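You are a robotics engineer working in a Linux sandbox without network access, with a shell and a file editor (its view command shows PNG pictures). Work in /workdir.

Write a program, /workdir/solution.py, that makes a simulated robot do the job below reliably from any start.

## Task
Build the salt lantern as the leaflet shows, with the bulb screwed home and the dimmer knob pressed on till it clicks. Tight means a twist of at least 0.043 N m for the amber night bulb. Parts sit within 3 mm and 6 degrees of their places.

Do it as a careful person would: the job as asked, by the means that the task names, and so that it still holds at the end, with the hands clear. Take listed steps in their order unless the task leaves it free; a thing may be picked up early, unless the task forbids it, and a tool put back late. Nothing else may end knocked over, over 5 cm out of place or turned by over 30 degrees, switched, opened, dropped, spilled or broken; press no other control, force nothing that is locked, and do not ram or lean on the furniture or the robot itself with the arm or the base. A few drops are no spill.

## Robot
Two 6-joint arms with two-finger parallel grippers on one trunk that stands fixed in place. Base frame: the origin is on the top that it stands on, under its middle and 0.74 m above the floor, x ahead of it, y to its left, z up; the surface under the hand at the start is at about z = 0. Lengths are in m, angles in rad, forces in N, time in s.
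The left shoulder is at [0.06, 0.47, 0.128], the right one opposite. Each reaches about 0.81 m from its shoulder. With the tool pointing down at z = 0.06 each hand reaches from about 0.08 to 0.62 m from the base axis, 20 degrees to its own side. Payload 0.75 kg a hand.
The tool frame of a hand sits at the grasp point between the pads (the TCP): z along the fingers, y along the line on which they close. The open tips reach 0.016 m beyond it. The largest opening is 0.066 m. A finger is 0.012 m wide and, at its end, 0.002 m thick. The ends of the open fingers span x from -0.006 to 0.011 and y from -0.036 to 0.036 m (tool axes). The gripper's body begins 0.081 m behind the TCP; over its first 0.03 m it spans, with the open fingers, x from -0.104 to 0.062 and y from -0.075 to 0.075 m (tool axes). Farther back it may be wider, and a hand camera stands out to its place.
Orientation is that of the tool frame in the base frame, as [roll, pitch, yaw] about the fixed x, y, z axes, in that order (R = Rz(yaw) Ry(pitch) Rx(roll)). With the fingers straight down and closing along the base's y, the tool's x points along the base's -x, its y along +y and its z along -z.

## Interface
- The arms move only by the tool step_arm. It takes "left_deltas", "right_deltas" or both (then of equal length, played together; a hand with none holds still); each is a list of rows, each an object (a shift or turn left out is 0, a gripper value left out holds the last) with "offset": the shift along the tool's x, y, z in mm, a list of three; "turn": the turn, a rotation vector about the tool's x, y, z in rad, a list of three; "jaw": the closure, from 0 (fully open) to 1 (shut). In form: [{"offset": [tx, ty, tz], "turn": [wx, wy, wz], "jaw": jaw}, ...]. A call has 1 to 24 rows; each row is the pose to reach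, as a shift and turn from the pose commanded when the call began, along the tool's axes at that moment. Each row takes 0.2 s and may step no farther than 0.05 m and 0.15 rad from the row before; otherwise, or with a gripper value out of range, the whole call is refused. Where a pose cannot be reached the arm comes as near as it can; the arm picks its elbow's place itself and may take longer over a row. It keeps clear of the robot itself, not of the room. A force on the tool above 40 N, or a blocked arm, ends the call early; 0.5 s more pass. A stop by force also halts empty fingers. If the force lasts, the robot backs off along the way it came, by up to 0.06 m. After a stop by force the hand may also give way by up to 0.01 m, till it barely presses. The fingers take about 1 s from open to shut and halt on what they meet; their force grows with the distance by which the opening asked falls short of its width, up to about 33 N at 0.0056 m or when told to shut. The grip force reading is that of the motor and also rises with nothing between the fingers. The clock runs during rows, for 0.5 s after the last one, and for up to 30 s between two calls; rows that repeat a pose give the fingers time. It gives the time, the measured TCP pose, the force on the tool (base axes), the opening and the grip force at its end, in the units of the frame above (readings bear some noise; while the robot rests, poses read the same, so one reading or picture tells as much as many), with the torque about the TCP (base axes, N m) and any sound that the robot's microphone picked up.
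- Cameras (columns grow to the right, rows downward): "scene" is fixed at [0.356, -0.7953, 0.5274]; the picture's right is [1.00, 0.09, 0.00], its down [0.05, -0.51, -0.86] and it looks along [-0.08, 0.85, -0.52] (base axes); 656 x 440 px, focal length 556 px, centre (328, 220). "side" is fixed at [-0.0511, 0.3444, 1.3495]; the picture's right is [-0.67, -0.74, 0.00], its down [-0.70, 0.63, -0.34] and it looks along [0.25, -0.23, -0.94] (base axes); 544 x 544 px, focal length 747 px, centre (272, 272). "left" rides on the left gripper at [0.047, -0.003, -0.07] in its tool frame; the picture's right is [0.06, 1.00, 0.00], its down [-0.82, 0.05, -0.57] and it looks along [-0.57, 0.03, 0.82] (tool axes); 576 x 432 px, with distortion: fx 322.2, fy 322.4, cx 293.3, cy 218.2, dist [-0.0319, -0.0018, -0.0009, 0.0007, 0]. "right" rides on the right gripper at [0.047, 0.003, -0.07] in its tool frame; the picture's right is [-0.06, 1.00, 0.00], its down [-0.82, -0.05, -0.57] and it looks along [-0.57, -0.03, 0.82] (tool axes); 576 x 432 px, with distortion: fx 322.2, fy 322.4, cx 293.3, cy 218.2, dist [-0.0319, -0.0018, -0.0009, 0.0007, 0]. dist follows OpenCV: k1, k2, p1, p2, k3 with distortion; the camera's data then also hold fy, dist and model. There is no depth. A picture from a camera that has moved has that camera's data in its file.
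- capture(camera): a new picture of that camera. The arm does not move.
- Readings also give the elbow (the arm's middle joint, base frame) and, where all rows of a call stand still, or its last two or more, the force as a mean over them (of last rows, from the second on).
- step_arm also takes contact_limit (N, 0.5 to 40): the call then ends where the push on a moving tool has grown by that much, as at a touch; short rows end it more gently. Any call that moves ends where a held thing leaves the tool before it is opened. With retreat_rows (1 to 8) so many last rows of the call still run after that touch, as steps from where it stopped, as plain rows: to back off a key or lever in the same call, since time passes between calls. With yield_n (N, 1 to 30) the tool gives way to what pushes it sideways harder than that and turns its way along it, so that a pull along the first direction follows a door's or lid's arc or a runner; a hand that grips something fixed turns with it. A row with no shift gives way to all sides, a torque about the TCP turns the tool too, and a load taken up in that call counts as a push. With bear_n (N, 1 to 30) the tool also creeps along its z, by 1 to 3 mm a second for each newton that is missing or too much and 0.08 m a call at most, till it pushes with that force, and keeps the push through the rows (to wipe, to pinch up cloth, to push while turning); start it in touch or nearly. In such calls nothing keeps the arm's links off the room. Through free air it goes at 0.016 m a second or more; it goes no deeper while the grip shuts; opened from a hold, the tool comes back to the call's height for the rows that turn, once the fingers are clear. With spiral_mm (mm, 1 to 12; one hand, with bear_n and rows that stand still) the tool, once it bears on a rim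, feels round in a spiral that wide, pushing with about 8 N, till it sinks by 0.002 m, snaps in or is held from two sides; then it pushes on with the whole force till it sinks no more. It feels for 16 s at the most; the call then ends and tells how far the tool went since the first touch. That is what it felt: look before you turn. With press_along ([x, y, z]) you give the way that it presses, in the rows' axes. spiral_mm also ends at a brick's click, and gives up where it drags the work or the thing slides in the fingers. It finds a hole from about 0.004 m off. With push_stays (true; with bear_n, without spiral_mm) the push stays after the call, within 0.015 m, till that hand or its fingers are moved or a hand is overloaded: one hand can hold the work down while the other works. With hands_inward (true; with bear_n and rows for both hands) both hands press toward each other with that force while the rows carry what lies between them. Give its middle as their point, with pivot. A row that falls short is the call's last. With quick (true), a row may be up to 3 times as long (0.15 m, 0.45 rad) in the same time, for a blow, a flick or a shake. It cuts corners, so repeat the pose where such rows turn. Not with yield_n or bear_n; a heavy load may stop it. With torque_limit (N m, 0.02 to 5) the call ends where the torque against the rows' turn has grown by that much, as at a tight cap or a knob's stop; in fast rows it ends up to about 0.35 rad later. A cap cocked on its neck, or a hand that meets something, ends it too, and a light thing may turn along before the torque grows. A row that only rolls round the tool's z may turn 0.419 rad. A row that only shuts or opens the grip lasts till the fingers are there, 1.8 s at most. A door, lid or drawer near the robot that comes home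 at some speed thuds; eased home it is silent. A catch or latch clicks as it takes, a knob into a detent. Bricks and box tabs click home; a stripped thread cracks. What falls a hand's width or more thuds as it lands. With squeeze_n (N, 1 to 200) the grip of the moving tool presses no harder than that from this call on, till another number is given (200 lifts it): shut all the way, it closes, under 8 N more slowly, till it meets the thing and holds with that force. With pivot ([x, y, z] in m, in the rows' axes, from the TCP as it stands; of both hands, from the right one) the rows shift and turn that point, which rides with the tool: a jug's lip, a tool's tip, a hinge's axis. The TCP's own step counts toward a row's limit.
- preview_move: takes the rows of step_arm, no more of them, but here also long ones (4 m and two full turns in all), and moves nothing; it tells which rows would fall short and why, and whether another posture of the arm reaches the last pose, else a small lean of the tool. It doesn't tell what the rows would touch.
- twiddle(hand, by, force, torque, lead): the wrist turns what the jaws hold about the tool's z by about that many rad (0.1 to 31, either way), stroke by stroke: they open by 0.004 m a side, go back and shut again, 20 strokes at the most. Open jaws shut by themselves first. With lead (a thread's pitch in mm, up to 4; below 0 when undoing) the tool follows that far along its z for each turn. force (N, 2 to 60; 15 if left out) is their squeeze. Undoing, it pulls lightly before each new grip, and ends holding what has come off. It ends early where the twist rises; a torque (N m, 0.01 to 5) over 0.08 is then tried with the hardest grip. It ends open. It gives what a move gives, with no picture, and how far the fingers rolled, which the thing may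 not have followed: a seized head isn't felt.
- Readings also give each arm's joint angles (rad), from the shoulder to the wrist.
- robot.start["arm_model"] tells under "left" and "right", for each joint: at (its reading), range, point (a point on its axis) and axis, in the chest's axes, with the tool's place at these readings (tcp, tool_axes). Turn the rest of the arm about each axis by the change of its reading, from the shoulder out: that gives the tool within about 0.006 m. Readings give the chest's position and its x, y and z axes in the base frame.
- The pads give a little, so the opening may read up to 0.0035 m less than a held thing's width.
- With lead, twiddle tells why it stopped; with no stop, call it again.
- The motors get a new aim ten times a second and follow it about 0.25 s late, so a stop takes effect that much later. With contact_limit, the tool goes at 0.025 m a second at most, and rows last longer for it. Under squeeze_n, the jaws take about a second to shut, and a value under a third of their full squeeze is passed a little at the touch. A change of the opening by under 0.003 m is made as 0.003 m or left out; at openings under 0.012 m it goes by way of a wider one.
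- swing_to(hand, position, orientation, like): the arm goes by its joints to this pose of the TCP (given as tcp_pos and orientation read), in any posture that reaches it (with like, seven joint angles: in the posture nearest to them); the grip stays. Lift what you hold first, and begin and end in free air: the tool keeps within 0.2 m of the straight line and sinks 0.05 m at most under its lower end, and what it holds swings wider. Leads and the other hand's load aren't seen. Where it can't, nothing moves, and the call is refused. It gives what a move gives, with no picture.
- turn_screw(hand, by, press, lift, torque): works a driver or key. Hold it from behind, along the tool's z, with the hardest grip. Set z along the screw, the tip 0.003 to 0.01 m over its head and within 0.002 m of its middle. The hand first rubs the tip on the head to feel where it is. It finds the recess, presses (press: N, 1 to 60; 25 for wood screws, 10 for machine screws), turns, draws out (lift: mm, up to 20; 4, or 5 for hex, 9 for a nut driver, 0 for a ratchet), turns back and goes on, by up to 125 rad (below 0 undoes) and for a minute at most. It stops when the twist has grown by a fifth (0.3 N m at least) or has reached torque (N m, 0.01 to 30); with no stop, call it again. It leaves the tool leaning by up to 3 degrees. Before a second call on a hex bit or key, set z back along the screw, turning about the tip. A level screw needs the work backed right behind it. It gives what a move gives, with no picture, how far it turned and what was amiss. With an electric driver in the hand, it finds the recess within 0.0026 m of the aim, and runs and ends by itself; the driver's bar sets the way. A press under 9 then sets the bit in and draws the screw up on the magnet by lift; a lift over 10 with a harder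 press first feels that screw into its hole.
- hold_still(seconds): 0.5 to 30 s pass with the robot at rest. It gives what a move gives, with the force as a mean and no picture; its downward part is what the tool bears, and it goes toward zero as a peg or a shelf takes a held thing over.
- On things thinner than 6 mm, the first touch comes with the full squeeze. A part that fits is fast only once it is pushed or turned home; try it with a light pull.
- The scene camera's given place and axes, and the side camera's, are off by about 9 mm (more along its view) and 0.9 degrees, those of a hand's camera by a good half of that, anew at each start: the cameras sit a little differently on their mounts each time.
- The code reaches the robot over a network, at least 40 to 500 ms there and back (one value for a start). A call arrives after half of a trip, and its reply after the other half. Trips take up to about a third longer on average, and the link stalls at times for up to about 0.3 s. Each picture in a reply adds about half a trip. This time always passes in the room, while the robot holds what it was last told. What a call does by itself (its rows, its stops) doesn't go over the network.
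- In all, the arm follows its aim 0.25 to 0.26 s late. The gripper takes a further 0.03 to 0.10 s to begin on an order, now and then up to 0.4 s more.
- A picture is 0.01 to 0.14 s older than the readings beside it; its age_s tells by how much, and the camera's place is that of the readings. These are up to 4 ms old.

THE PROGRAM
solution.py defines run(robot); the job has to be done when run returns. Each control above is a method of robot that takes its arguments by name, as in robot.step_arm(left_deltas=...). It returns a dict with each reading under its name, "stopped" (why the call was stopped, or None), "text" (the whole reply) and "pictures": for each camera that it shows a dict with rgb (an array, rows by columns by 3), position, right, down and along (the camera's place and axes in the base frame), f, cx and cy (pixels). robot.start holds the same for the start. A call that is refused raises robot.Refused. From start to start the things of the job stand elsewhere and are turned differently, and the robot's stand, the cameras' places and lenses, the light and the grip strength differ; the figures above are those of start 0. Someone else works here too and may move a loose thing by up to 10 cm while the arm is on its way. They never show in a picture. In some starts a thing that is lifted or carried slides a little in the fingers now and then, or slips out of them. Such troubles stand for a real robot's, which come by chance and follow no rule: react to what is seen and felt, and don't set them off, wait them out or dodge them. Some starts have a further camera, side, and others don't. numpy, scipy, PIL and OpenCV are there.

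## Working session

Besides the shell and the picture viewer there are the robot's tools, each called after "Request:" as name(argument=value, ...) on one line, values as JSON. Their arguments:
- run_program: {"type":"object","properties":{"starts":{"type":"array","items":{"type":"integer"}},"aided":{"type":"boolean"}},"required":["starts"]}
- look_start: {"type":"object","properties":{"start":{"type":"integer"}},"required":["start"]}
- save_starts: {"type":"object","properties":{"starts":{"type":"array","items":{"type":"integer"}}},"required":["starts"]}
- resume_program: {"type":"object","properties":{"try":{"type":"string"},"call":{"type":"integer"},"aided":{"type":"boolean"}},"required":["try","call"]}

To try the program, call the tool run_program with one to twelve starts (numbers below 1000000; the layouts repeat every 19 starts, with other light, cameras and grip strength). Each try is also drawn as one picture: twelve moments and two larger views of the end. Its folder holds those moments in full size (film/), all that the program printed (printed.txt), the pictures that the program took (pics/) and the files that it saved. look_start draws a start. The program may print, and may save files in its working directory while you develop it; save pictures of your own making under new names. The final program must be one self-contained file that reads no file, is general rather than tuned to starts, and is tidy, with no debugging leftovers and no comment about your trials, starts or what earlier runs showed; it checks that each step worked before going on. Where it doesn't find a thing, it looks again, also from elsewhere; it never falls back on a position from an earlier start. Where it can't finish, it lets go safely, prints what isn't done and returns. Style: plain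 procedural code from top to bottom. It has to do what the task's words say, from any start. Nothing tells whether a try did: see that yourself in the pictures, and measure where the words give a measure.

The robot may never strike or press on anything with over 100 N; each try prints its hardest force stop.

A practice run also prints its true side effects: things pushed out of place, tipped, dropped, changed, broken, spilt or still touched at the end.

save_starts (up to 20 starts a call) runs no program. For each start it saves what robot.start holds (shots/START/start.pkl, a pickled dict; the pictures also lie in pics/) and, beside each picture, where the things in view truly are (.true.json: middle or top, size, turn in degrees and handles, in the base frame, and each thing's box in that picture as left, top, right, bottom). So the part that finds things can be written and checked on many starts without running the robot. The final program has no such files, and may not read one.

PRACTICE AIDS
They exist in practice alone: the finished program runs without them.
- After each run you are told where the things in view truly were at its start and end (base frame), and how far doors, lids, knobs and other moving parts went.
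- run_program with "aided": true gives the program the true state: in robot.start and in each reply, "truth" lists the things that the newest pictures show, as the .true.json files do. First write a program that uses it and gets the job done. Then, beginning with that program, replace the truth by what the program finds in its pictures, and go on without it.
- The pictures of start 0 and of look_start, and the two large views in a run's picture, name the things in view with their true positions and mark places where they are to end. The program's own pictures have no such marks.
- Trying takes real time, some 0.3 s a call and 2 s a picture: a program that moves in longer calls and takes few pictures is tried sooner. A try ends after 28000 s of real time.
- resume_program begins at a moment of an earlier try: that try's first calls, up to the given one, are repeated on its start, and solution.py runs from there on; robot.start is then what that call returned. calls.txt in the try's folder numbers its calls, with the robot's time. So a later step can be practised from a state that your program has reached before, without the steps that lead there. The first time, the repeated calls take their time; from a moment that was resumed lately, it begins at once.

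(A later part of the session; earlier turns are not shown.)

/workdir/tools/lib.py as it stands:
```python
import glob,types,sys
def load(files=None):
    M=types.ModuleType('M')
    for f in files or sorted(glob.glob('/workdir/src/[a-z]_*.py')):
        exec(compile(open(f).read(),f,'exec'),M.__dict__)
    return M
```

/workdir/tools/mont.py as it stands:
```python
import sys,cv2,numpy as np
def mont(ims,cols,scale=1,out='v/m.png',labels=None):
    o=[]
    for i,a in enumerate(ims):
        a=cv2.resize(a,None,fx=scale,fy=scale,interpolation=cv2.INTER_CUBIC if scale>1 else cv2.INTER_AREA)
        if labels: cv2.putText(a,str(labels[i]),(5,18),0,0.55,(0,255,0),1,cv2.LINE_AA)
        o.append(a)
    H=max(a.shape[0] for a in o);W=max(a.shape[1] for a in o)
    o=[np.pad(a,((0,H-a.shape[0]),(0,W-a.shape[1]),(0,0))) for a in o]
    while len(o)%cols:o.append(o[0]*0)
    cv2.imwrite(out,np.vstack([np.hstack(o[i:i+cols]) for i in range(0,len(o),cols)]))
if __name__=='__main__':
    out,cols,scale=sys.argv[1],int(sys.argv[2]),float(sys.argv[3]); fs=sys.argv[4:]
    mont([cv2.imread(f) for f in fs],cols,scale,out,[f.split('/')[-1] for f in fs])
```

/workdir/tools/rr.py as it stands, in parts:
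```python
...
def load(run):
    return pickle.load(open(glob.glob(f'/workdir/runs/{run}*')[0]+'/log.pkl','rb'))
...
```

```bash
cd /workdir; cat src/f_see.py src/h_grip.py; cat tools/rr.py
```

```text
# ---------------------------------------------------------------- the hands' cameras

def finger_shape(side):
    """The edges of a finger that its own camera sees; y counts from the pad's face."""
    tip, near, far, inner, outer = MM * np.array([(7.42, 2.21, 16), (7.42, 0, 16), (-2.32, 0, 16), (-26.12, 6.61, -50),
                                                  (14.79, 17.69, -20)]) * (1, side, 1)
    face = unit((1, 0, -1))
    return shape([edge(tip, outer, face, face, 0.1 * MM), edge(near, far, face, face, 0.1 * MM)[6:36:3],
                  edge(far, inner, face, face, 0.1 * MM)])


def fit_mount(shots, given):
    """Finds the camera's place on the hand from the outlines of the fingers in (view, gap) shots."""
    scene = {'mount': frame(given, doubt_of(3, 5.5, 0.4, 0.4))}
    for k, (_, gap) in enumerate(shots):
        scene[f'eye {k}'] = frame(np.eye(4), parent='mount')
        for side in (-1, 1):
            scene[f'finger {k} {side}'] = {**frame(shift(y=side * gap / 2), form=finger_shape(side)), 'only in': f'eye {k}'}
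    views = {f'eye {k}': {**view, 'blind': np.zeros_like(view['blind'])} for k, (view, _) in enumerate(shots)}
    best = (0, given)
    offsets = np.column_stack(grid_of((0, -4, 4), (0, -4, 4), (0, -7, 7))) * MM
    for offset in offsets[np.argsort(np.linalg.norm(offsets, axis=1))]:
        scene['mount']['at'] = given @ pose(offset)
        fit(scene, views, (14, 6, 3))
        support = np.mean([f['support'] for f in scene.values() if f['form'] is not None])
        best = max(best, (support, scene['mount']['at']), key=lambda pair: pair[0])
        if support > 0.85:
            break
    return best


def mask_fingers(view, mount, gap):
    outline = MM * np.array([(-30.4, 7.8, -62), (-2.3, 0, 16), (7.4, 0, 16), (7.4, 2.2, 16), (14.8, 17.7, -20),
                             (17, 19, -21), (17, 75, -21)]) + (0, gap / 2, 0)
    mask = np.zeros_like(view['blind'])
    for side in (-1, 1):
        pixels = project(view, apply(inv(mount), outline * (1, side, 1)))
        beyond = view['centre'][0] + 900 * side
        pixels = np.vstack([pixels, (beyond, pixels[-1, 1]), (beyond, 900), (pixels[0, 0], 900)])
        cv2.fillPoly(mask, [np.rint(pixels).astype(np.int32)], 1)
    view['blind'] = cv2.dilate(mask, np.ones((9, 9), np.uint8))
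    return view


def take_view(job, hand):
    arm = job[hand]
    view = make_view(job['robot'].capture(camera=hand)['pictures'][hand])
    arm['q'] = joints_of(hand, view['given'] @ inv(arm['given mount']))
    arm['view'] = mask_fingers(view, arm['mount'], arm['gap'])
    return view


# ---------------------------------------------------------------- looking

SLIP_DOUBT = np.array([1.5 * MM, 0.2 * MM, 1.5 * MM, 0.5 * DEG, 2 * DEG, 0.5 * DEG])


def copy_of(scene):
    return {name: dict(f) for name, f in scene.items()}


def evidence(f):
    """How much speaks for a fitted frame: its edge points that found a step, less some of those that did not."""
    return f['count'] * (f['support'] - 0.35)


def locate_hand(job, hand, view):
    """Finds the hand's camera among the known things and corrects the fix by it."""
    age_fix(job, hand)
    place_arms(job)
    eye, doubt = hand + ' eye', tool_doubt(job, hand)
    base = copy_of(job['scene'])
    for name, f in base.items():
        if chain(base, name)[-1] in HANDS or not f.get('landmark'):
            f.update(use=0, doubt=np.zeros(6))
    base[hand]['doubt'] = np.maximum(2 * doubt, doubt_of(3, 3, 1, 1))
    span = int(2.5 * view['focal'][0] * (doubt[3:5].max() + doubt[:2].max() / 0.25))
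    best = None
    for wide in (False, True):
        guesses = [np.eye(4)]
        if wide or span > 8:
            guesses = camera_guesses(base, eye, view, int(np.clip(span, 18, 48)), np.clip(3 * doubt[5], 1.5 * DEG, 7 * DEG),
                                     0.007 * wide)
        for guess in guesses:
            scene = copy_of(base)
            scene[hand]['at'] = world_of(base, eye) @ guess @ inv(base[eye]['at'])
            fit(scene, {eye: view}, (12, 6, 3) if wide or span > 8 else (7, 3))
            if best is None or evidence(scene[eye]) > evidence(best[eye]):
                best = scene
            if best[eye]['support'] > 0.8:
                break
        if best[eye]['support'] > 0.72 or best[eye]['count'] < 40:
            break
    if best[eye]['support'] < 0.58 or best[eye]['count'] < 40:
        return False
    sighting = inv(best['board']['at']) @ best[hand]['at'], best[hand]['spread']
    if correct_fix(job, hand, *sighting):
        return True
    if best[eye]['support'] < 0.75 or best[eye]['count'] < 200:
        return False
    job['spread'][FIX_OF[hand], FIX_OF[hand]] += np.diag(0.3 * ARM_DOUBT) ** 2
    return correct_fix(job, hand, *sighting)


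def is_held(f):
    return f['parent'] in HANDS and f['form'] is not None


def refit(job, views, reaches=(6, 3)):
    """Fits all things to these pictures. A thing that is in sight but not where it was is marked 'missing'.
    A held thing may have slid along the pads; its 'carried' pose also takes up the error of the hand's own."""
    place_arms(job)
    scene = copy_of(job['scene'])
    for hand in HANDS:
        scene[hand]['doubt'] = tool_doubt(job, hand)
    for name, f in job['scene'].items():
        if is_held(f):
            scene[f['parent'] + ' pads'] = frame(pose(PAD), f['slip'], parent=f['parent'])
            scene[name].update(parent=f['parent'] + ' pads', at=pose(-PAD) @ f['at'], guess=pose(-PAD) @ f['at'])
    fit(scene, views, reaches)
    for name, f in job['scene'].items():
        if f['use'] and f['form'] is not None:
            new = scene[name]
            f.update(count=new['count'], support=new['support'], spread=new['spread'])
            if new['count'] < 12:
                continue
            f['missing'] = new['support'] < 0.45
            if f['doubt'].any() and not f['missing']:
                at = inv(world_of(scene, f['parent'])) @ world_of(scene, name)
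                f.update(at=at, guess=at, carried=inv(world_of(job['scene'], f['parent'])) @ world_of(scene, name),
                         doubt=np.minimum(f['doubt'], np.maximum(2 * np.sqrt(np.diag(new['spread'])), f['least'])))


def try_poses(job, views, name, poses, doubt, reaches=(10, 5, 3)):
    """Fits one thing from each of these poses (in the world's axes). Gives the fitted frames, best first."""
    base = copy_of(job['scene'])
    for other, f in base.items():
        f.update(use=f['use'] * (name in chain(base, other)), doubt=np.zeros(6))
    parent = base[name]['parent'] if name in base else 'board'
    tries = []
    for at in poses:
        scene = {**copy_of(base), name: frame(inv(world_of(base, parent)) @ at, doubt, SHAPES[kind_of(name)], parent)}
        fit(scene, views, reaches)
        tries.append(scene[name])
    return sorted(tries, key=evidence, reverse=True)


def likely_poses(job, views, name, poses, count, slack=5):
    """Of many poses near the first, those at which a thing's edges lie best on the edges of the pictures."""
    scene = {n: {**f, 'use': 0} for n, f in job['scene'].items()}
    scene[name] = frame(poses[0], form=SHAPES[kind_of(name)])
    scores = np.zeros(len(poses))
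    for eye, view in views.items():
        back = inv(world_of(scene, eye))
        points, tangents = outline_of(scene[name]['form'], apply(inv(back @ poses[0]), np.zeros(3)))
        clear = ~hidden_by(scene[name]['form']['solids'], points, apply(inv(back @ poses[0]), np.zeros(3)), -0.3 * MM)
        points, tangents = (rows[clear][::clear.sum() // 120 + 1] for rows in (points, tangents))
        pixels = project(view, apply(back @ poses, points))
        way = project(view, apply(back @ poses, points + 0.1 * MM * tangents)) - pixels
        scores += edge_score(view, pixels, way[..., ::-1] * (1, -1), slack)
    marks = apply(poses, SHAPES[kind_of(name)]['solids'][0, :3] + SHAPES[kind_of(name)]['solids'][0, 3:6] * np.array([[1], [-1]]))
    return poses[best_few(scores, marks.reshape(-1, 6), 0.003, count)]


def follow_slip(job, views, name):
    """Finds a held thing anew if it has slid or swung between the pads."""
    f = job['scene'][name]
    place_arms(job)
    at, doubt = world_of(job['scene'], name), doubt_of(2, 2, 1.5, 1.5)
    best = try_poses(job, views, name, [at], doubt, (6, 3))[0]
    if best['support'] > 0.8:
        return
    x, z, swing = grid_of(*[np.r_[0, np.arange(*span)] for span in ((-9, 10, 1.5), (-8, 22, 1.5), (-24, 25, 1.2))])
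    slips = pose(np.c_[x, 0 * x, z] * MM + PAD, spun(swing * DEG, 1)) @ pose(-PAD)
    poses = likely_poses(job, views, name, job['scene'][f['parent']]['at'] @ slips @ f['at'], 6)
    found = try_poses(job, views, name, poses, doubt, (6, 3))[0]
    if evidence(found) > evidence(best) + 5 and found['support'] > 0.55:
        f['at'] = found['at']


def look(job, *hands):
    views = {hand + ' eye': take_view(job, hand) for hand in hands}
    for hand in hands:
        job[hand]['located'] = locate_hand(job, hand, views[hand + ' eye'])
    trusted = {hand + ' eye': views[hand + ' eye'] for hand in hands if job[hand]['located'] or hand == hands[0]}
    for name, f in job['scene'].items():
        if is_held(f):
            follow_slip(job, trusted, name)
    refit(job, trusted)
    return views


def put(job, name, at, doubt, parent='board', least=None, landmark=False):
    """Enters a thing in the scene. Its doubt never sinks under the least, since it may shift between pictures."""
    job['scene'][name] = {**frame(at, doubt, SHAPES[kind_of(name)], parent), 'landmark': landmark, 'missing': False,
                          'least': np.zeros(6) + (doubt if least is None else least), 'count': 0, 'support': 0.0,
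                          'carried': at, 'slip': SLIP_DOUBT}


def share_seen(job, hand, camera, spots):
    """The share of the spots that this hand's camera would see from that pose."""
    view, scene = job[hand]['view'], job['scene']
    seen = apply(inv(camera), spots)
    keep = in_sight(view, project(view, seen), 15) & (seen[:, 2] > 0.03)
    for name, f in scene.items():
        if f['form'] is not None and keep.any() and kind_of(chain(scene, name)[-1]) != hand:
            back = inv(world_of(scene, name))
            keep[keep] = ~hidden_by(f['form']['solids'], apply(back, spots[keep]), apply(back, camera[:3, 3]), -MM)
    return keep.mean()


def go_to_look(job, hand, spots, distances, heights, bearings=None, avoid=()):
    """Takes the hand to where its camera sees most of the spots. Distances, heights (angles above the level) and
    bearings (of the line of sight) are listed best first; avoid lists camera places that were tried before."""
    spots = np.atleast_2d(spots)
    arm = job[hand]
    around = np.arange(-9, 9) * 20 * DEG
    far, high, bearing, roll = grid_of(distances, heights, around if bearings is None else bearings, around)
    cost = sum(0.25 * np.argmax(values[:, None] == np.array(listed), 1) for values, listed in ((far, distances), (high, heights)))
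    axes = spun(bearing, 2) @ spun(np.pi / 2 + high, 1) @ spun(roll, 2)
    cameras = pose(spots.mean(0) - far[:, None] * axes[:, :, 2], axes @ spun(-0.27, 0))
    q = joints_to(job, hand, cameras @ inv(arm['mount']))
    cost = cost + strain_of(q) + 0.12 * np.abs(q - arm['q']).sum(1)
    for place in avoid:
        cost += 3 * (np.linalg.norm(cameras[:, :3, 3] - place, axis=1) < 0.5 * far)
    solids, balls = obstacles(job, hand), np.vstack([hand_balls(arm['gap']), load_balls(job, hand)])
    good = []
    for i in np.argsort(cost)[:500]:
        if not np.isfinite(cost[i]) or (len(good) > 2 and cost[i] > sorted(good)[1][0]):
            break
        if clearances(job, hand, q[i], solids, balls)[0] > 0.02:
            good.append((cost[i] + 5 * (1 - share_seen(job, hand, cameras[i], spots)), i))
    return any(travel(job, hand, q[i]) for _, i in sorted(good)[:3])


# ---------------------------------------------------------------- finding the board and the plinth

def top_marks(form, highest=1.0, most=150):
    rows = form['edges']
    rows = rows[(rows[:, 8] > 0.9) & (rows[:, 2] <= highest)]
    return rows[::len(rows) // most + 1]


def stock_board(job, at):
    job['fix'][48:] = at[0, 3], at[1, 3], yaw_of(at)
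    put(job, 'board', at, 0.0, None, landmark=True)
    for k, place in enumerate(POSTS_AT):
        put(job, f'post {k}', shift(*place, MAT_TOP), doubt_of(1, 0, 0.15, 1.5), least=doubt_of(0.3, 0, 0.1, 0.5), landmark=True)
    for k, place in enumerate(TILES_AT):
        put(job, f'tile {k}', shift(*place, MAT_TOP), doubt_of(1, 0, 0.15, 0.7), least=doubt_of(0.3, 0, 0.1, 0.3), landmark=True)
    put(job, 'roof', shift(*ROOF_AT), doubt_of(1.5, 0, 0, 1), least=doubt_of(0.5, 0, 0, 0.3), landmark=True)


def find_board(job, hand, view):
    eye, tries = hand + ' eye', []
    camera = world_of(job['scene'], eye)
    for at in search(view, camera, top_marks(SHAPES['board'], most=400), 0.0, np.arange(-12, 13, 2) * DEG,
                     (0.2, 0.48, -0.22, 0.28), 6, 5):
        trial = {**job, 'scene': copy_of(job['scene']), 'fix': job['fix'].copy()}
        del trial['scene']['unknown']
        stock_board(trial, at)
        scene = trial['scene']
        scene[hand]['doubt'] = doubt_of(15, 15, 4, 4)
        uses = {name: f['use'] for name, f in scene.items()}
        for reaches, low_only in (((14, 8), True), ((12, 6, 3), False)):
            for name, f in scene.items():
                f['use'] = uses[name] * (name == 'board' or not low_only)
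            fit(scene, {eye: view}, reaches)
        tries.append(scene)
        if scene[eye]['support'] > 0.75 and scene[eye]['count'] > 300:
            break
    scene = max(tries, key=lambda s: evidence(s[eye]))
    if scene[eye]['support'] < 0.6 or scene[eye]['count'] < 200:
        return False
    del job['scene']['unknown']
    stock_board(job, scene['board']['at'])
    correct_fix(job, hand, inv(scene['board']['at']) @ scene[hand]['at'], scene[hand]['spread'])
    place_arms(job)
    return True


def find_plinth(job, hand, view):
    poses = search(view, world_of(job['scene'], hand + ' eye'), top_marks(SHAPES['plinth'], 0.01), MAT_TOP + PLINTH_HIGH,
                   np.arange(0, 360, 3) * DEG, (0.12, 0.52, -0.25, 0.32), 6)
    views, doubt = {hand + ' eye': view}, doubt_of(6, 0, 0, 4)
    at = job['scene']['board']['at'] @ try_poses(job, views, 'plinth', poses, doubt)[0]['at']
    best, second = try_poses(job, views, 'plinth', [at @ turn(z=k * np.pi / 2) for k in range(4)], doubt, (4, 3))[:2]
    if best['support'] < 0.65 or best['count'] < 110 or evidence(best) < evidence(second) + 15:
        return False
    put(job, 'plinth', best['at'], doubt_of(1.2, 0, 0, 0.6), landmark=True)
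    return True


def new_job(robot):
    job = {'robot': robot, 'dice': np.random.default_rng(0), 'fix': np.zeros(51), 'last seen': {},
           'spread': np.diag(np.r_[ARM_DOUBT, ARM_DOUBT, 0.1, 0.1, 0.2] ** 2),
           'scene': {'room': frame(np.eye(4), form=room_shape(), use=0),
                     'unknown': frame(np.eye(4), use=0, form=shape(solids=[block(0.3, 0, 0.6, 1.0, 0, 0.14),
                                                                           block(0.72, 0, 0.4, 0.9, 0, 0.27)]))}}
    for hand in HANDS:
        view = make_view(robot.start['pictures'][hand])
        mount = inv(read_tool(robot.start, hand)) @ view['given']
        job[hand] = {'located': False, 'given mount': mount, 'mount': mount, 'view': view}
    take_in(job, robot.start)
    for hand in HANDS:
        job[hand]['seen at'] = job[hand]['q']
        lose_aim(job, hand)
    return job


def park(job, hand):
    side = np.sign(SHOULDER[hand][1])
    goal = joints_of(hand, pose((0.27, 0.42 * side, 0.27), spun(170 * DEG, 1)))
    return np.abs(goal - job[hand]['q']).max() < 0.1 or travel(job, hand, goal)


def on_board(job, *points):
    return apply(job['scene']['board']['at'], np.array(points, float))


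def calibrate_camera(job, hand):
    arm, shots = job[hand], []
    for gap in (0.024, WIDEST):
        set_jaw(job, hand, gap)
        shots.append((take_view(job, hand), arm['gap']))
    support, arm['mount'] = fit_mount(shots, arm['given mount'])
    mask_fingers(arm['view'], arm['mount'], arm['gap'])
    place_arms(job)
    return support > 0.75
# ---------------------------------------------------------------- choosing a grip

PAD = np.array([0.002, 0.0, 0.008])
DOWN = np.diag([-1.0, 1.0, -1.0])
WIDTH = {'knob': 0.026, 'reflector': 0.052, 'bulb': 0.026, 'post': 0.026, 'tile': 0.012, 'roof': 0.0515, 'dome': 0.054}
OPENING = {'knob': 0.046, 'reflector': WIDEST, 'bulb': 0.046, 'post': 0.044, 'tile': 0.030, 'roof': 0.063, 'dome': WIDEST}
DEPTHS = ((0.0, 0.044), (0.4, 0.030), (1.0, 0.018))
ROUND = flat(0.0, 0.0, 0.0, np.arange(24) * 15 * DEG)


def grip(point, bearing, tilt):
    """The tool's pose, in a part's axes, with the pads at the point. With tilt above 0 the camera is uppermost."""
    return pose(point, spun(bearing, 2) @ DOWN @ spun(tilt * DEG, 1)) @ pose(-PAD)


def grips_of(kind):
    """Pairs of a cost and a grip."""
    if kind in ('knob', 'reflector', 'dome'):
        high = {'knob': 0.011, 'reflector': 0.0105, 'dome': 0.016}[kind]
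        return [((t / 25) ** 2, grip((0, 0, high + abs(t) * 0.02 * MM), 0, t)) for t in range(-40, 41, 10)]
    if kind == 'bulb':
        return [(((abs(t) - 45) / 25) ** 2, grip((0, 0, 0.037), 0, t)) for t in range(-85, 86, 10) if abs(t) > 20]
    if kind == 'post':
        return [((t / 30) ** 2 + cost, grip((-0.005 * (1 - k % 2), 0.005 * (k % 2), POST_HIGH - down), k * np.pi / 2, t))
                for cost, down in DEPTHS for k in range(4) for t in range(-50, 51, 10)]
    if kind == 'tile':
        return [((t / 30) ** 2 + cost, grip((0, 0, TILE_HIGH - down), side * np.pi / 2, t))
                for cost, down in DEPTHS for side in (-1, 1) for t in range(-40, 41, 10)]
    return [((t / 20) ** 2, turn(z=k * np.pi / 2) @ grip((0, 0.0473, 0.0095), side, t))
            for k in range(4) for side in (0, np.pi) for t in range(-30, 31, 10)]


def fits_hand(kind, hold):
    """Whether the part keeps clear of the gripper's body and the camera in this grip."""
    solids = np.array([np.r_[s[:3], np.eye(3).ravel(), s[3:]] for s in SHAPES[kind]['solids']])
    return (depth_to(solids, apply(hold, BODY_BALLS[:, :3])) - BODY_BALLS[:, 3]).min() > 0.007


def reach_cost(job, hand, tools, rise):
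    """The strain of tool poses together with that of the same poses raised."""
    low, high = joints_to(job, hand, tools), joints_to(job, hand, shift(z=rise) @ tools)
    return strain_of(low) + 0.5 * strain_of(high) + np.where(np.abs(low - high).max(-1) > 0.3 + 8 * rise, np.inf, 0)


def cheapest_clear(job, hand, tools, costs, rise, solids, balls, limit=np.inf):
    """Of these tool poses, the cost and index of the best one that the hand can come down to without touching."""
    best = (limit, None)
    for i in np.argsort(costs):
        if costs[i] >= best[0]:
            break
        way = np.array([tools[i], shift(z=0.006) @ tools[i], shift(z=rise / 2) @ tools[i], shift(z=rise) @ tools[i],
                        tools[i] @ shift(z=-0.02), tools[i] @ shift(z=-0.04), tools[i] @ shift(z=-0.06)])
        room = clearances(job, hand, joints_to(job, hand, way), solids, balls)
        total = costs[i] + 4 * max(0, 1 - room[1:].min() / 0.009) ** 2
        if room.min() > 0 and total < best[0]:
            best = (total, i)
    return best


def fixed_obstacles(job, hand, name):
    return obstacles(job, hand, [n for n in job['scene'] if n == name or kind_of(chain(job['scene'], n)[-1]) in HANDS])


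def plan_grip(job, name, seats, rise, grips=None, hands=HANDS):
    """The cost, hand and grip that take a part from where it is to one of the seats (poses in the world's axes).
    The grip is in the part's axes."""
    kind, at = kind_of(name), world_of(job['scene'], name)
    lying = kind == 'bulb' and lean_of(at) > 45 * DEG
    spins = ROUND[::12] if lying else ROUND if kind in LOOSE else ROUND[:1]
    base, poses = (np.array(column) for column in zip(*[g for g in grips or grips_of(kind) if fits_hand(kind, g[1])]))
    best = (np.inf, None, None)
    for hand in hands:
        solids, balls = fixed_obstacles(job, hand, name), hand_balls(OPENING[kind])
        takes, puts = at @ spins @ poses[:, None], seats @ poses[:, None]
        take_costs, put_costs = reach_cost(job, hand, takes, 0.03), reach_cost(job, hand, puts, rise)
        least = base + take_costs.min(1) + put_costs.min(1)
        for g in np.argsort(least):
            if least[g] >= best[0]:
                break
            take, i = cheapest_clear(job, hand, takes[g], take_costs[g], 0.03, solids, balls)
            if i is not None:
                total, j = cheapest_clear(job, hand, puts[g], base[g] + take + put_costs[g], rise, solids, balls, best[0])
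                if j is not None:
                    best = (total, hand, spins[i] @ poses[g])
    return best


def plan_seat(job, name, seats, rise):
    """The index of the seat that suits the grip on a held part best, or None."""
    hand = job['scene'][name]['parent']
    tools = seats @ inv(job['scene'][name]['at'])
    return cheapest_clear(job, hand, tools, reach_cost(job, hand, tools, rise), rise, fixed_obstacles(job, hand, name),
                          hand_balls(min(WIDEST, job[hand]['gap'] + 0.012)))[1]


def seats_of(kind, k=0):
    """Where a part belongs, in the plinth's axes, in all its equal turns; and the height over that at which it first
    meets what takes it."""
    quarter = turn(z=k * np.pi / 2)
    roof = POST_HIGH - HOLE_DEEP
    return {'knob': (shift(y=SHAFT_AT) @ ROUND, SHAFT_HIGH),
            'reflector': (ROUND, SOCKET_HIGH),
            'bulb': (shift(z=SOCKET_HIGH - 0.012) @ ROUND, 0.012),
            'post': (quarter @ shift(POST_REACH, -POST_REACH, -HOLE_DEEP) @ ROUND[:1], HOLE_DEEP),
            'tile': (quarter @ shift(0.0562) @ ROUND[::12], roof),
            'roof': (shift(z=roof) @ ROUND[::6], 0.010),
            'dome': (shift(z=roof + ROOF_HIGH - 0.0045) @ ROUND, 0.0045)}[kind]
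"""offline access to a harness run"""
import sys;sys.path.insert(0,'/workdir/tools')
import lib,glob,pickle,cv2,numpy as np
from mont import mont
import dbg
M=lib.load(sorted(glob.glob('/workdir/src/[a-z]_*.py'))+['/workdir/dev/harness.py']);globals().update({k:v for k,v in M.__dict__.items() if k[0]!='_'})
def load(run):
    return pickle.load(open(glob.glob(f'/workdir/runs/{run}*')[0]+'/log.pkl','rb'))
def picture(D,n):
    c=[c for c in D['calls'] if c[0]==n][0];(h,p),=c[3]['pictures'].items()
    return h,{**p,'rgb':cv2.imdecode(p['png'],1)}
def at_look(D,n,after=True):
    n,hands,a,b=[l for l in D['looks'] if l[0]>=n][0];job=unslim(b if after else a);views={}
    for k,h in enumerate(hands):
        h,p=picture(D,n-len(hands)+1+k);v=make_view(p);job[h]['view']=mask_fingers(v,job[h]['mount'],job[h]['gap']);views[h+' eye']=v
        job[h]['q']=joints_of(h,v['given']@inv(job[h]['given mount']))
    place_arms(job)
    return job,views
def show(run,ns,cols=2,scale=1.3,crop=None,dots=True,out='v/a.png'):
    D=load(run);ims=[];lab=[]
    for n in ns or [l[0] for l in D['looks']]:
        job,views=at_look(D,n)
        for e,v in views.items():
            a=dbg.draw(M,job['scene'] if dots else {e:frame(np.eye(4))},e,v,scale)
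            if crop: a=a[int(crop[1]*scale):int(crop[3]*scale),int(crop[0]*scale):int(crop[2]*scale)]
            ims.append(a);lab.append(f'{n} {e}')
    mont(ims,cols,1,out,lab)
if __name__=='__main__':
    import argparse;p=argparse.ArgumentParser();p.add_argument('run');p.add_argument('ns',type=int,nargs='*');p.add_argument('-c',type=int,default=2);p.add_argument('-s',type=float,default=1.2);p.add_argument('-x',type=int,nargs=4);p.add_argument('-n',action='store_true');a=p.parse_args()
    show(a.run,a.ns,a.c,a.s,a.x,not a.n)
```

```bash
cd /workdir; python3 tools/rr.py 018_start2 216 219 -c 2 -s 1.4
```

```text
(no output)
```

View /workdir/v/a.png

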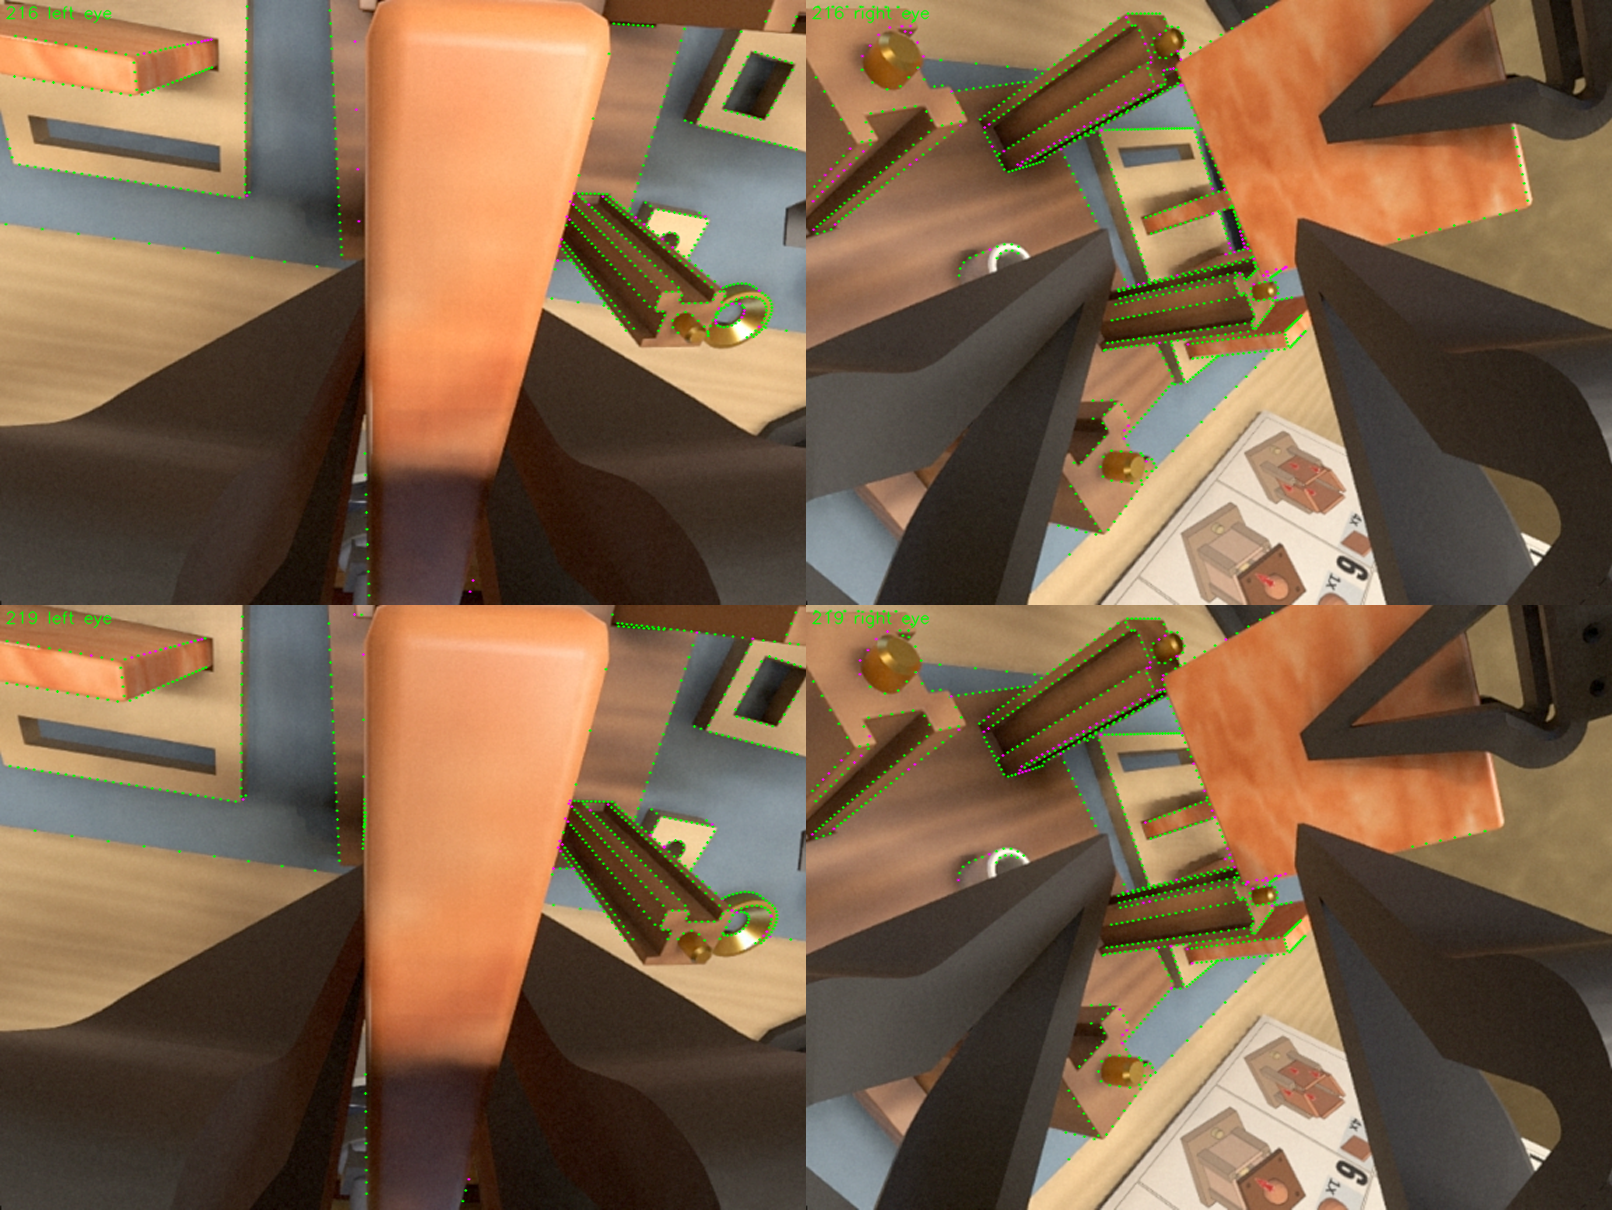

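```bash
cd /workdir; cat src/b_edges.py
```

```text
# ---------------------------------------------------------------- shapes: edges to look for, solids that hide them

def edge(a, b, face, other, step=2.5 * MM):
    """Rows of point, tangent and the normals of the two faces that meet there."""
    a, b = np.asarray(a, float), np.asarray(b, float)
    count = int(np.clip(np.linalg.norm(b - a) / step + 0.37, 2, 40))
    part = (np.arange(count)[:, None] + 0.75) / (count + 0.5)
    return np.hstack([a + part * (b - a), np.tile(np.r_[unit(b - a), face, other], (count, 1))])


def rectangle(x, y, wide, deep):
    return [(x + sx * wide / 2, y + sy * deep / 2) for sx, sy in ((-1, -1), (1, -1), (1, 1), (-1, 1))]


def prism(outline, low, high, step=2.5 * MM, foot=True):
    """The edges of an upright prism whose outline runs anticlockwise."""
    ring = np.array([(x, y, 0.0) for x, y in outline])
    out = unit(np.cross(np.roll(ring, -1, 0) - ring, UP))
    rows = []
    for i, (a, b) in enumerate(zip(ring, np.roll(ring, -1, 0))):
        rows.append(edge(a + high * UP, b + high * UP, UP, out[i], step))
        if foot:
            rows.append(edge(a + low * UP, b + low * UP, -UP, out[i], step))
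        if np.cross(out[i - 1], out[i])[2] > 0:
            rows.append(edge(a + low * UP, a + high * UP, out[i - 1], out[i], 1.6 * step))
    return np.vstack(rows)


def pit(outline, z, step=2.5 * MM):
    """The rim of a hole with straight sides."""
    ring = np.array([(x, y, z) for x, y in outline])
    return np.vstack([edge(a, b, UP, UP, step) for a, b in zip(ring, np.roll(ring, -1, 0))])


def circle(x, y, z, radius, count):
    """A round edge that is seen from above."""
    angle = (np.arange(count) + 0.5) * 2 * np.pi / count
    out = np.c_[np.cos(angle), np.sin(angle), np.zeros(count)]
    return np.hstack([np.array([x, y, z]) + radius * out, np.cross(UP, out), np.tile(np.r_[UP, UP], (count, 1))])


def lathe(x, y, profile, step=2 * MM):
    """A convex turned body, given as (radius, z): its corners and the spacing of the points on its contour."""
    angle = np.arange(48) * np.pi / 24
    return np.vstack([np.c_[x + r * np.cos(angle), y + r * np.sin(angle), np.full(48, z)] for r, z in profile]), step


def block(x, y, wide, deep, low, high, round_=False):
    return (x, y, (low + high) / 2, wide / 2, deep / 2, (high - low) / 2, round_)


def rod(x, y, radius, low, high):
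    return block(x, y, 2 * radius, 2 * radius, low, high, True)


def shape(edges=(), solids=(), turned=()):
    return {'edges': np.vstack([np.zeros((0, 12)), *edges]), 'solids': np.array(solids, float).reshape(-1, 7),
            'turned': turned}


def outline_of(form, eye):
    """The points and tangents of a shape's edges and contours that face an eye, in the shape's axes."""
    rows = form['edges']
    ray = unit(eye - rows[:, :3])
    a, b = (ray * rows[:, 6:9]).sum(1), (ray * rows[:, 9:12]).sum(1)
    low, high = np.minimum(a, b), np.maximum(a, b)
    rows = rows[(high > 0.04) & ~((low > 0) & (low < 0.09))]
    points, tangents = [rows[:, :3]], [rows[:, 3:6]]
    for corners, step in form['turned']:
        ahead = corners.mean(0) - eye
        side = unit(np.cross(ahead, (0.31, 0.53, 0.79)))
        plane = (corners - eye) @ np.column_stack([side, unit(np.cross(ahead, side))])
        plane *= ahead @ ahead / np.maximum((corners - eye) @ ahead, 1e-6)[:, None]
        hull = cv2.convexHull(np.float32(plane / MM), returnPoints=False).ravel()
        hull = np.r_[hull, hull[0]]
        run = np.r_[0, np.cumsum(np.linalg.norm(np.diff(plane[hull], axis=0), axis=1))]
        at = np.linspace(0, run[-1], int(np.clip(run[-1] / step, 8, 200)), endpoint=False) + step / 3
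        points.append(np.column_stack([np.interp(at, run, corners[hull, k]) for k in range(3)]))
        tangents.append(unit(np.diff(corners[hull], axis=0))[np.minimum(np.searchsorted(run, at), len(run) - 1) - 1])
    return np.vstack(points), np.vstack(tangents)


def hidden_by(solids, points, eye, grow):
    """Which of the lines from the points to the eye cross one of the solids."""
    if not len(solids) or not len(points):
        return np.zeros(len(points), bool)
    start = points[:, None, :] - solids[None, :, :3]
    way = (eye - points)[:, None, :] + 1e-12
    half = np.maximum(solids[None, :, 3:6] + grow, 1e-5)
    t0, t1 = (-half - start) / way, (half - start) / way
    enter, leave = np.minimum(t0, t1).max(2), np.maximum(t0, t1).min(2)
    a = (way[..., :2] ** 2).sum(2)
    b = (way[..., :2] * start[..., :2]).sum(2)
    root = b * b - a * ((start[..., :2] ** 2).sum(2) - half[..., 0] ** 2)
    width = np.sqrt(np.maximum(root, 0))
    is_round = solids[None, :, 6] > 0
    enter = np.where(is_round, np.maximum(enter, (-b - width) / a), enter)
    leave = np.where(is_round, np.minimum(leave, (-b + width) / a), leave)
    return (np.maximum(enter, 0) < np.minimum(leave, 1)).any(1)


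# ---------------------------------------------------------------- pictures

def make_view(picture):
    rgb = np.asarray(picture['rgb'])
    image = cv2.GaussianBlur(rgb.astype(np.float32), (0, 0), 0.6)
    axes = np.column_stack([picture['right'], picture['down'], picture['along']]).astype(float)
    u, _, v = np.linalg.svd(axes)
    return {'rgb': rgb, 'image': image, 'given': pose(picture['position'], u @ v),
            'focal': np.array([picture['f'], picture.get('fy', picture['f'])], float),
            'centre': np.array([picture['cx'], picture['cy']], float) - 0.5,
            'dist': np.asarray(picture.get('dist', np.zeros(5)), float),
            'blind': np.zeros(rgb.shape[:2], np.uint8)}


def project(view, points):
    """Pixels of points given in the camera's axes."""
    xy = points[..., :2] / np.maximum(points[..., 2:], 1e-3)
    k1, k2, p1, p2, k3 = view['dist'][:5]
    x, y = xy[..., 0], xy[..., 1]
    r2 = np.minimum(x * x + y * y, 2.0)
    gain = 1 + r2 * (k1 + r2 * (k2 + r2 * k3))
    bent = np.stack([x * gain + 2 * p1 * x * y + p2 * (r2 + 2 * x * x),
                     y * gain + 2 * p2 * x * y + p1 * (r2 + 2 * y * y)], -1)
    return bent * view['focal'] + view['centre']


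def rays(view, pixels):
    """Directions, in the camera's axes and at depth one, of pixels."""
    pixels = np.asarray(pixels, float)
    out = np.concatenate([(pixels - view['centre']) / view['focal'], np.ones(pixels.shape[:-1] + (1,))], -1)
    for _ in range(4):
        out[..., :2] += (pixels - project(view, out)) / view['focal']
    return out


def on_level(view, camera, pixels, z):
    way = rays(view, pixels) @ camera[:3, :3].T
    return camera[:3, 3] + way * ((z - camera[2, 3]) / np.minimum(way[..., 2:], -1e-3))


def in_sight(view, pixels, border=4):
    high, wide = view['blind'].shape
    x, y = np.rint(np.clip(pixels[..., 0], -9, 9999)).astype(int), np.rint(np.clip(pixels[..., 1], -9, 9999)).astype(int)
    inside = (x >= border) & (x < wide - border) & (y >= border) & (y < high - border)
    return inside & (view['blind'][np.clip(y, 0, high - 1), np.clip(x, 0, wide - 1)] == 0)


def sample(image, pixels):
    grid = pixels.astype(np.float32).reshape(len(pixels), -1, 2)
    values = cv2.remap(image, grid[..., 0], grid[..., 1], cv2.INTER_LINEAR, borderMode=cv2.BORDER_REPLICATE)
    return values.reshape(pixels.shape[:-1] + image.shape[2:])


def edge_peaks(view, pixels, normals, reach):
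    """Across each expected edge: the offsets of the colour steps within reach, and how clear each is."""
    steps = np.arange(-reach - 2, reach + 3)
    along = np.c_[-normals[:, 1], normals[:, 0]]
    grid = (pixels[:, None, None] + steps[None, :, None, None] * normals[:, None, None]
            + np.array([-1.5, 0, 1.5])[None, None, :, None] * along[:, None, None])
    colours = sample(view['image'], grid)
    line = colours.mean(2)
    across = np.linalg.norm(line[:, 2:] - line[:, :-2], axis=2) / 2
    sideways = np.linalg.norm(colours[:, 1:-1, 2] - colours[:, 1:-1, 0], axis=2) / 3
    before, here, after = across[:, :-2], across[:, 1:-1], across[:, 2:]
    offsets = steps[2:-2] + np.clip(0.5 * (before - after) / np.minimum(before - 2 * here + after, -1e-6), -0.5, 0.5)
    contrast = np.maximum(here - 1.2, 0) / (line[:, 2:-2].mean(2) + 40)
    clear = contrast ** 2 / (contrast ** 2 + 0.04 ** 2) * np.exp(-(sideways[:, 1:-1] / (0.5 * here + 0.5)) ** 2)
    clear = clear * ((here >= before) & (here > after))
    best = np.argsort(-clear, axis=1)[:, :5]
    return np.take_along_axis(offsets, best, 1), np.take_along_axis(clear, best, 1)


# ---------------------------------------------------------------- fitting shapes to pictures
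# A scene maps names to frames. A frame has a pose 'at' in its parent's axes, an expected pose 'guess',
# the doubt of that guess along and about its own axes (0 holds it), and perhaps a shape.

def frame(at, doubt=0.0, form=None, parent=None, use=1.0):
    return {'at': at.copy(), 'guess': at.copy(), 'doubt': np.zeros(6) + doubt, 'form': form,
            'parent': parent, 'use': use}


def doubt_of(across, along, lean, spin):
    """A doubt from millimetres across and along z, and degrees of lean and of spin about z."""
    return np.array([across * MM, across * MM, along * MM, lean * DEG, lean * DEG, spin * DEG])


def chain(scene, name):
    return [] if name is None else [name] + chain(scene, scene[name]['parent'])


def world_of(scene, name):
    return np.eye(4) if name is None else world_of(scene, scene[name]['parent']) @ scene[name]['at']


def visible_edges(scene, camera_name, view):
    """For each shape in use: its unhidden edge points (own axes), their pixels and normals in the picture."""
    camera = world_of(scene, camera_name)
    things = {n: inv(camera) @ world_of(scene, n) for n, f in scene.items()
              if f['form'] is not None and n not in chain(scene, camera_name)}
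    backs = {n: inv(T) for n, T in things.items()}
    found = {}
    for name, T in things.items():
        if not scene[name]['use'] or scene[name].get('only in', camera_name) != camera_name:
            continue
        points, tangents = outline_of(scene[name]['form'], backs[name][:3, 3])
        seen = apply(T, points)
        pixels = project(view, seen)
        way = project(view, apply(T, points + tangents * 1e-4)) - pixels
        keep = (seen[:, 2] > 0.02) & in_sight(view, pixels)
        keep &= np.linalg.norm(way, axis=1) * seen[:, 2] / view['focal'][0] > 0.12e-4
        for other, back in backs.items():
            if keep.any():
                keep[keep] = ~hidden_by(scene[other]['form']['solids'], apply(back, seen[keep]), back[:3, 3],
                                        -0.3 * MM if other == name else -0.1 * MM)
        if keep.any():
            way = unit(way[keep])
            found[name] = (points[keep], pixels[keep], np.c_[way[:, 1], -way[:, 0]])
    return found


def match(scene, views, reach):
    pairs = []
    for camera_name, view in views.items():
        for name, (points, pixels, normals) in visible_edges(scene, camera_name, view).items():
            offsets, clear = edge_peaks(view, pixels, normals, reach)
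            pairs.append({'camera': camera_name, 'name': name, 'points': points, 'normals': normals,
                          'steps': (pixels * normals).sum(1)[:, None] + offsets, 'clear': clear})
    return pairs


def misfit(scene, views, pair, blur):
    """Per edge point: how far the likeliest colour step lies from it, and the belief in that step."""
    camera = world_of(scene, pair['camera'])
    spots = apply(world_of(scene, pair['name']), pair['points'])
    seen = apply(inv(camera), spots)
    gaps = pair['steps'] - (project(views[pair['camera']], seen) * pair['normals']).sum(1)[:, None]
    odds = pair['clear'] * np.exp(-0.5 * (gaps / blur) ** 2)
    total = odds.sum(1)
    return (odds * gaps).sum(1) / (total + 1e-9), total / (total + 0.15), spots, seen, camera


def fit(scene, views, reaches=(8, 4, 3)):
    """Moves the doubted frames till their shapes' edges lie on the colour steps of the pictures.
    Leaves in each frame its 'support' (the share of its edge points that found a step), the 'count' of
    these points and the 'spread' (covariance) that is left."""
    free = [n for n, f in scene.items() if f['doubt'].any()]
    slot = {n: slice(6 * i, 6 * i + 6) for i, n in enumerate(free)}
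    stiffness = np.concatenate([1 / np.maximum(scene[n]['doubt'], 1e-7) ** 2 for n in free] + [np.zeros(0)])
    normal, pairs = np.diag(stiffness), []
    for reach in reaches:
        pairs = match(scene, views, reach)
        for blur in np.geomspace(reach / 2, max(0.8, reach / 5), 4) if free else ():
            normal = np.diag(stiffness)
            pull = -stiffness * np.concatenate([six_of(inv(scene[n]['guess']) @ scene[n]['at']) for n in free])
            frames = {n: world_of(scene, n) for n in free}
            for pair in pairs:
                gap, belief, spots, seen, camera = misfit(scene, views, pair, blur)
                slope = pair['normals'] * views[pair['camera']]['focal'] / seen[:, 2:]
                slope = np.c_[slope, -(slope * seen[:, :2]).sum(1) / seen[:, 2]] @ camera[:3, :3].T
                rows = np.zeros((len(gap), len(stiffness)))
                for sign, end in ((1, pair['name']), (-1, pair['camera'])):
                    for n in chain(scene, end):
                        if n in slot:
                            R, origin = frames[n][:3, :3], frames[n][:3, 3]
                            rows[:, slot[n]] += sign * np.hstack([slope @ R, np.cross(spots - origin, slope) @ R])
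                weight = belief * scene[pair['name']]['use'] / (0.7 + 0.5 * blur) ** 2
                normal += rows.T @ (rows * weight[:, None])
                pull += rows.T @ (weight * gap)
            step = np.linalg.solve(normal, pull)
            for n in free:
                scene[n]['at'] = scene[n]['at'] @ nudge(step[slot[n]])
    spread = np.linalg.inv(normal) if free else None
    for name, f in scene.items():
        beliefs = [misfit(scene, views, p, 0.9)[1] for p in pairs if name in (p['name'], p['camera'])]
        beliefs = np.concatenate(beliefs + [np.zeros(0)])
        f['count'] = len(beliefs)
        f['support'] = float((beliefs > 0.5).mean()) if len(beliefs) else 0.0
        f['spread'] = spread[slot[name], slot[name]] if name in slot else np.zeros((6, 6))


def edge_maps(view, slack):
    """For eight directions, a picture of how clear an edge of that direction lies within slack pixels."""
    key = ('maps', slack)
    if key not in view:
        smooth = cv2.GaussianBlur(view['image'], (0, 0), 0.8)
        dx, dy = cv2.Sobel(smooth, cv2.CV_32F, 1, 0) / 8, cv2.Sobel(smooth, cv2.CV_32F, 0, 1) / 8
        xx, yy, xy = (dx * dx).sum(2), (dy * dy).sum(2), (dx * dy).sum(2)
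        contrast = np.maximum(np.sqrt(xx + yy) - 1, 0) / (smooth.mean(2) + 40)
        clear = contrast ** 2 / (contrast ** 2 + 0.05 ** 2) * (view['blind'] == 0)
        angle = 0.5 * np.arctan2(2 * xy, xx - yy)
        maps = []
        for k in range(8):
            layer = (clear * np.exp(-(wrap(angle - k * np.pi / 8, np.pi) / 0.3) ** 2)).astype(np.float32)
            layer = cv2.dilate(layer, np.ones((slack | 1, slack | 1), np.uint8))
            layer = cv2.GaussianBlur(layer, (0, 0), 0.4 * slack)
            layer -= cv2.blur(layer, (8 * slack + 15, 8 * slack + 15))
            layer[view['blind'] > 0] = 0
            maps.append(np.pad(layer[1:-1, 1:-1], 1))
        view[key] = np.array(maps)
    return view[key]


def edge_score(view, pixels, normals, slack):
    """The mean clearness of edges at the pixels, over the last axis of points."""
    maps = edge_maps(view, slack)
    bins = np.rint(np.arctan2(normals[..., 1], normals[..., 0]) / (np.pi / 8)).astype(int) % 8
    x = np.clip(pixels[..., 0] + 0.5, 0, maps.shape[2] - 1).astype(int)
    y = np.clip(pixels[..., 1] + 0.5, 0, maps.shape[1] - 1).astype(int)
    return maps[bins, y, x].mean(-1)


def best_few(scores, places, apart, count):
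    """The indices of the highest scores whose places lie apart."""
    scores, picks = scores.astype(float), []
    while len(picks) < count and np.isfinite(scores.max()):
        picks.append(int(scores.argmax()))
        scores[np.linalg.norm(places - places[picks[-1]], axis=1) < apart] = -np.inf
    return picks


def camera_guesses(scene, camera_name, view, span, roll, stray=0.0, count=5):
    """Moves of a camera that lay the scene's edges on those of its picture: turns by up to span pixels and roll,
    and shifts by the stray."""
    found = visible_edges(scene, camera_name, view)
    if not found:
        return np.eye(4)[None]
    back = inv(world_of(scene, camera_name))
    points = np.vstack([apply(back @ world_of(scene, name), f[0]) for name, f in found.items()])
    every = len(points) // 200 + 1
    points, normals = points[::every], np.vstack([f[2] for f in found.values()])[::every]
    steps = np.arange(-span, span + 1, 3) / view['focal'][0]
    turns = np.column_stack(grid_of(steps, steps, np.linspace(-roll, roll, 2 * int(roll / (1.2 * DEG)) + 1)))
    axes = Rotation.from_rotvec(turns).as_matrix()
    places, moves, scores = [], [], []
    for offset in np.column_stack(grid_of(*[np.unique([-stray, 0, stray])] * 3)):
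        sway = rot(np.cross(offset, UP) / np.median(points[:, 2]))
        places.append(np.c_[turns * (1, 1, 0.4), np.tile(4 * offset, (len(turns), 1))])
        moves.append(pose(offset, sway @ axes))
        scores += [edge_score(view, project(view, (points - offset) @ sway @ part), normals, 3)
                   for part in np.array_split(axes, len(axes) // 1000 + 1)]
    return np.vstack(moves)[best_few(np.concatenate(scores), np.vstack(places), 7 / view['focal'][0], count)]


def from_above(view, camera, z, xs, ys):
    """The picture laid on the level z."""
    x, y = np.meshgrid(xs, ys)
    seen = apply(inv(camera), np.stack([x, y, np.full_like(x, z)], -1))
    pixels = project(view, seen)
    return {'image': sample(view['image'], pixels), 'blind': np.uint8(~in_sight(view, pixels) | (seen[..., 2] < 0.05))}


def search(view, camera, marks, z, yaws, area, count, slack=3, cell=2 * MM):
    """The level poses at height z, within the area (x and y from, to), at which the marks (rows of edge point and
    tangent) lie best on the edges of the picture."""
    rim = int(np.hypot(marks[:, 0], marks[:, 1]).max() / cell) + 2
    xs, ys = (np.arange(low - rim * cell, high + rim * cell, cell) for low, high in (area[:2], area[2:]))
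    levels = np.round(marks[:, 2], 3)
    maps = {level: edge_maps(from_above(view, camera, z + level, xs, ys), slack) for level in set(levels)}
    high, wide = len(ys) - 2 * rim, len(xs) - 2 * rim
    found = []
    for yaw in yaws:
        cells = np.rint(marks[:, :3] @ spun(yaw, 2).T / cell).astype(int) + rim
        bins = np.rint((np.arctan2(marks[:, 4], marks[:, 3]) + yaw + np.pi / 2) / (np.pi / 8)).astype(int) % 8
        total = np.zeros((high, wide), np.float32)
        for (i, j, _), k, level in zip(cells, bins, levels):
            total += maps[level][k, j:j + high, i:i + wide]
        for _ in range(count):
            _, score, _, (i, j) = cv2.minMaxLoc(total)
            found.append((score, xs[i + rim], ys[j + rim], yaw))
            cv2.circle(total, (i, j), 6, -1e3, -1)
    score, x, y, yaw = np.array(found).T
    places = np.c_[x, y, 0.04 * np.cos(yaw), 0.04 * np.sin(yaw)]
    return [flat(x[i], y[i], z, yaw[i]) for i in best_few(score, places, 0.012, count)]
```

```bash
cd /workdir; cat > tools/t_tile.py <<'E'
from rr import *
D=load('018_start2')
c=[c for c in D['calls'] if c[0]==219][0]
for t in c[3]['truth']:
    if 'tile' in str(t) or 'post' in str(t): print(t)
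E
python3 tools/t_tile.py | cut -c1-260 | head -8
```

```text
{'name': 'grooved post', 'centre': [0.278, -0.072, 0.085], 'size': [0.026, 0.026, 0.126], 'yaw': -170.0, 'tilt': 0, 'foot_top_z': [0.022, 0.148]}
{'name': 'grooved post', 'centre': [0.384, -0.055, 0.085], 'size': [0.026, 0.026, 0.126], 'yaw': -80.0, 'tilt': 0, 'foot_top_z': [0.022, 0.148]}
{'name': 'grooved post', 'centre': [0.26, 0.034, 0.085], 'size': [0.026, 0.026, 0.126], 'yaw': 99.0, 'tilt': 0, 'foot_top_z': [0.022, 0.148]}
{'name': 'grooved post', 'centre': [0.366, 0.051, 0.085], 'size': [0.026, 0.026, 0.126], 'yaw': 10.0, 'tilt': 0, 'foot_top_z': [0.022, 0.148]}
{'name': 'salt tile', 'centre': [0.313, 0.043, 0.188], 'size': [0.09, 0.012, 0.1], 'yaw': 9.0, 'tilt': 3, 'foot_top_z': [0.137, 0.239]}
{'name': 'salt tile', 'centre': [0.319, 0.175, 0.056], 'size': [0.09, 0.012, 0.1], 'yaw': -90.0, 'tilt': 0, 'foot_top_z': [0.006, 0.106]}
{'name': 'salt tile', 'centre': [0.369, 0.175, 0.056], 'size': [0.09, 0.012, 0.1], 'yaw': -90.0, 'tilt': 0, 'foot_top_z': [0.006, 0.106]}
{'name': 'salt tile', 'centre': [0.419, 0.175, 0.056], 'size': [0.09, 0.012, 0.1], 'yaw': -90.0, 'tilt': 0, 'foot_top_z': [0.006, 0.106]}
```

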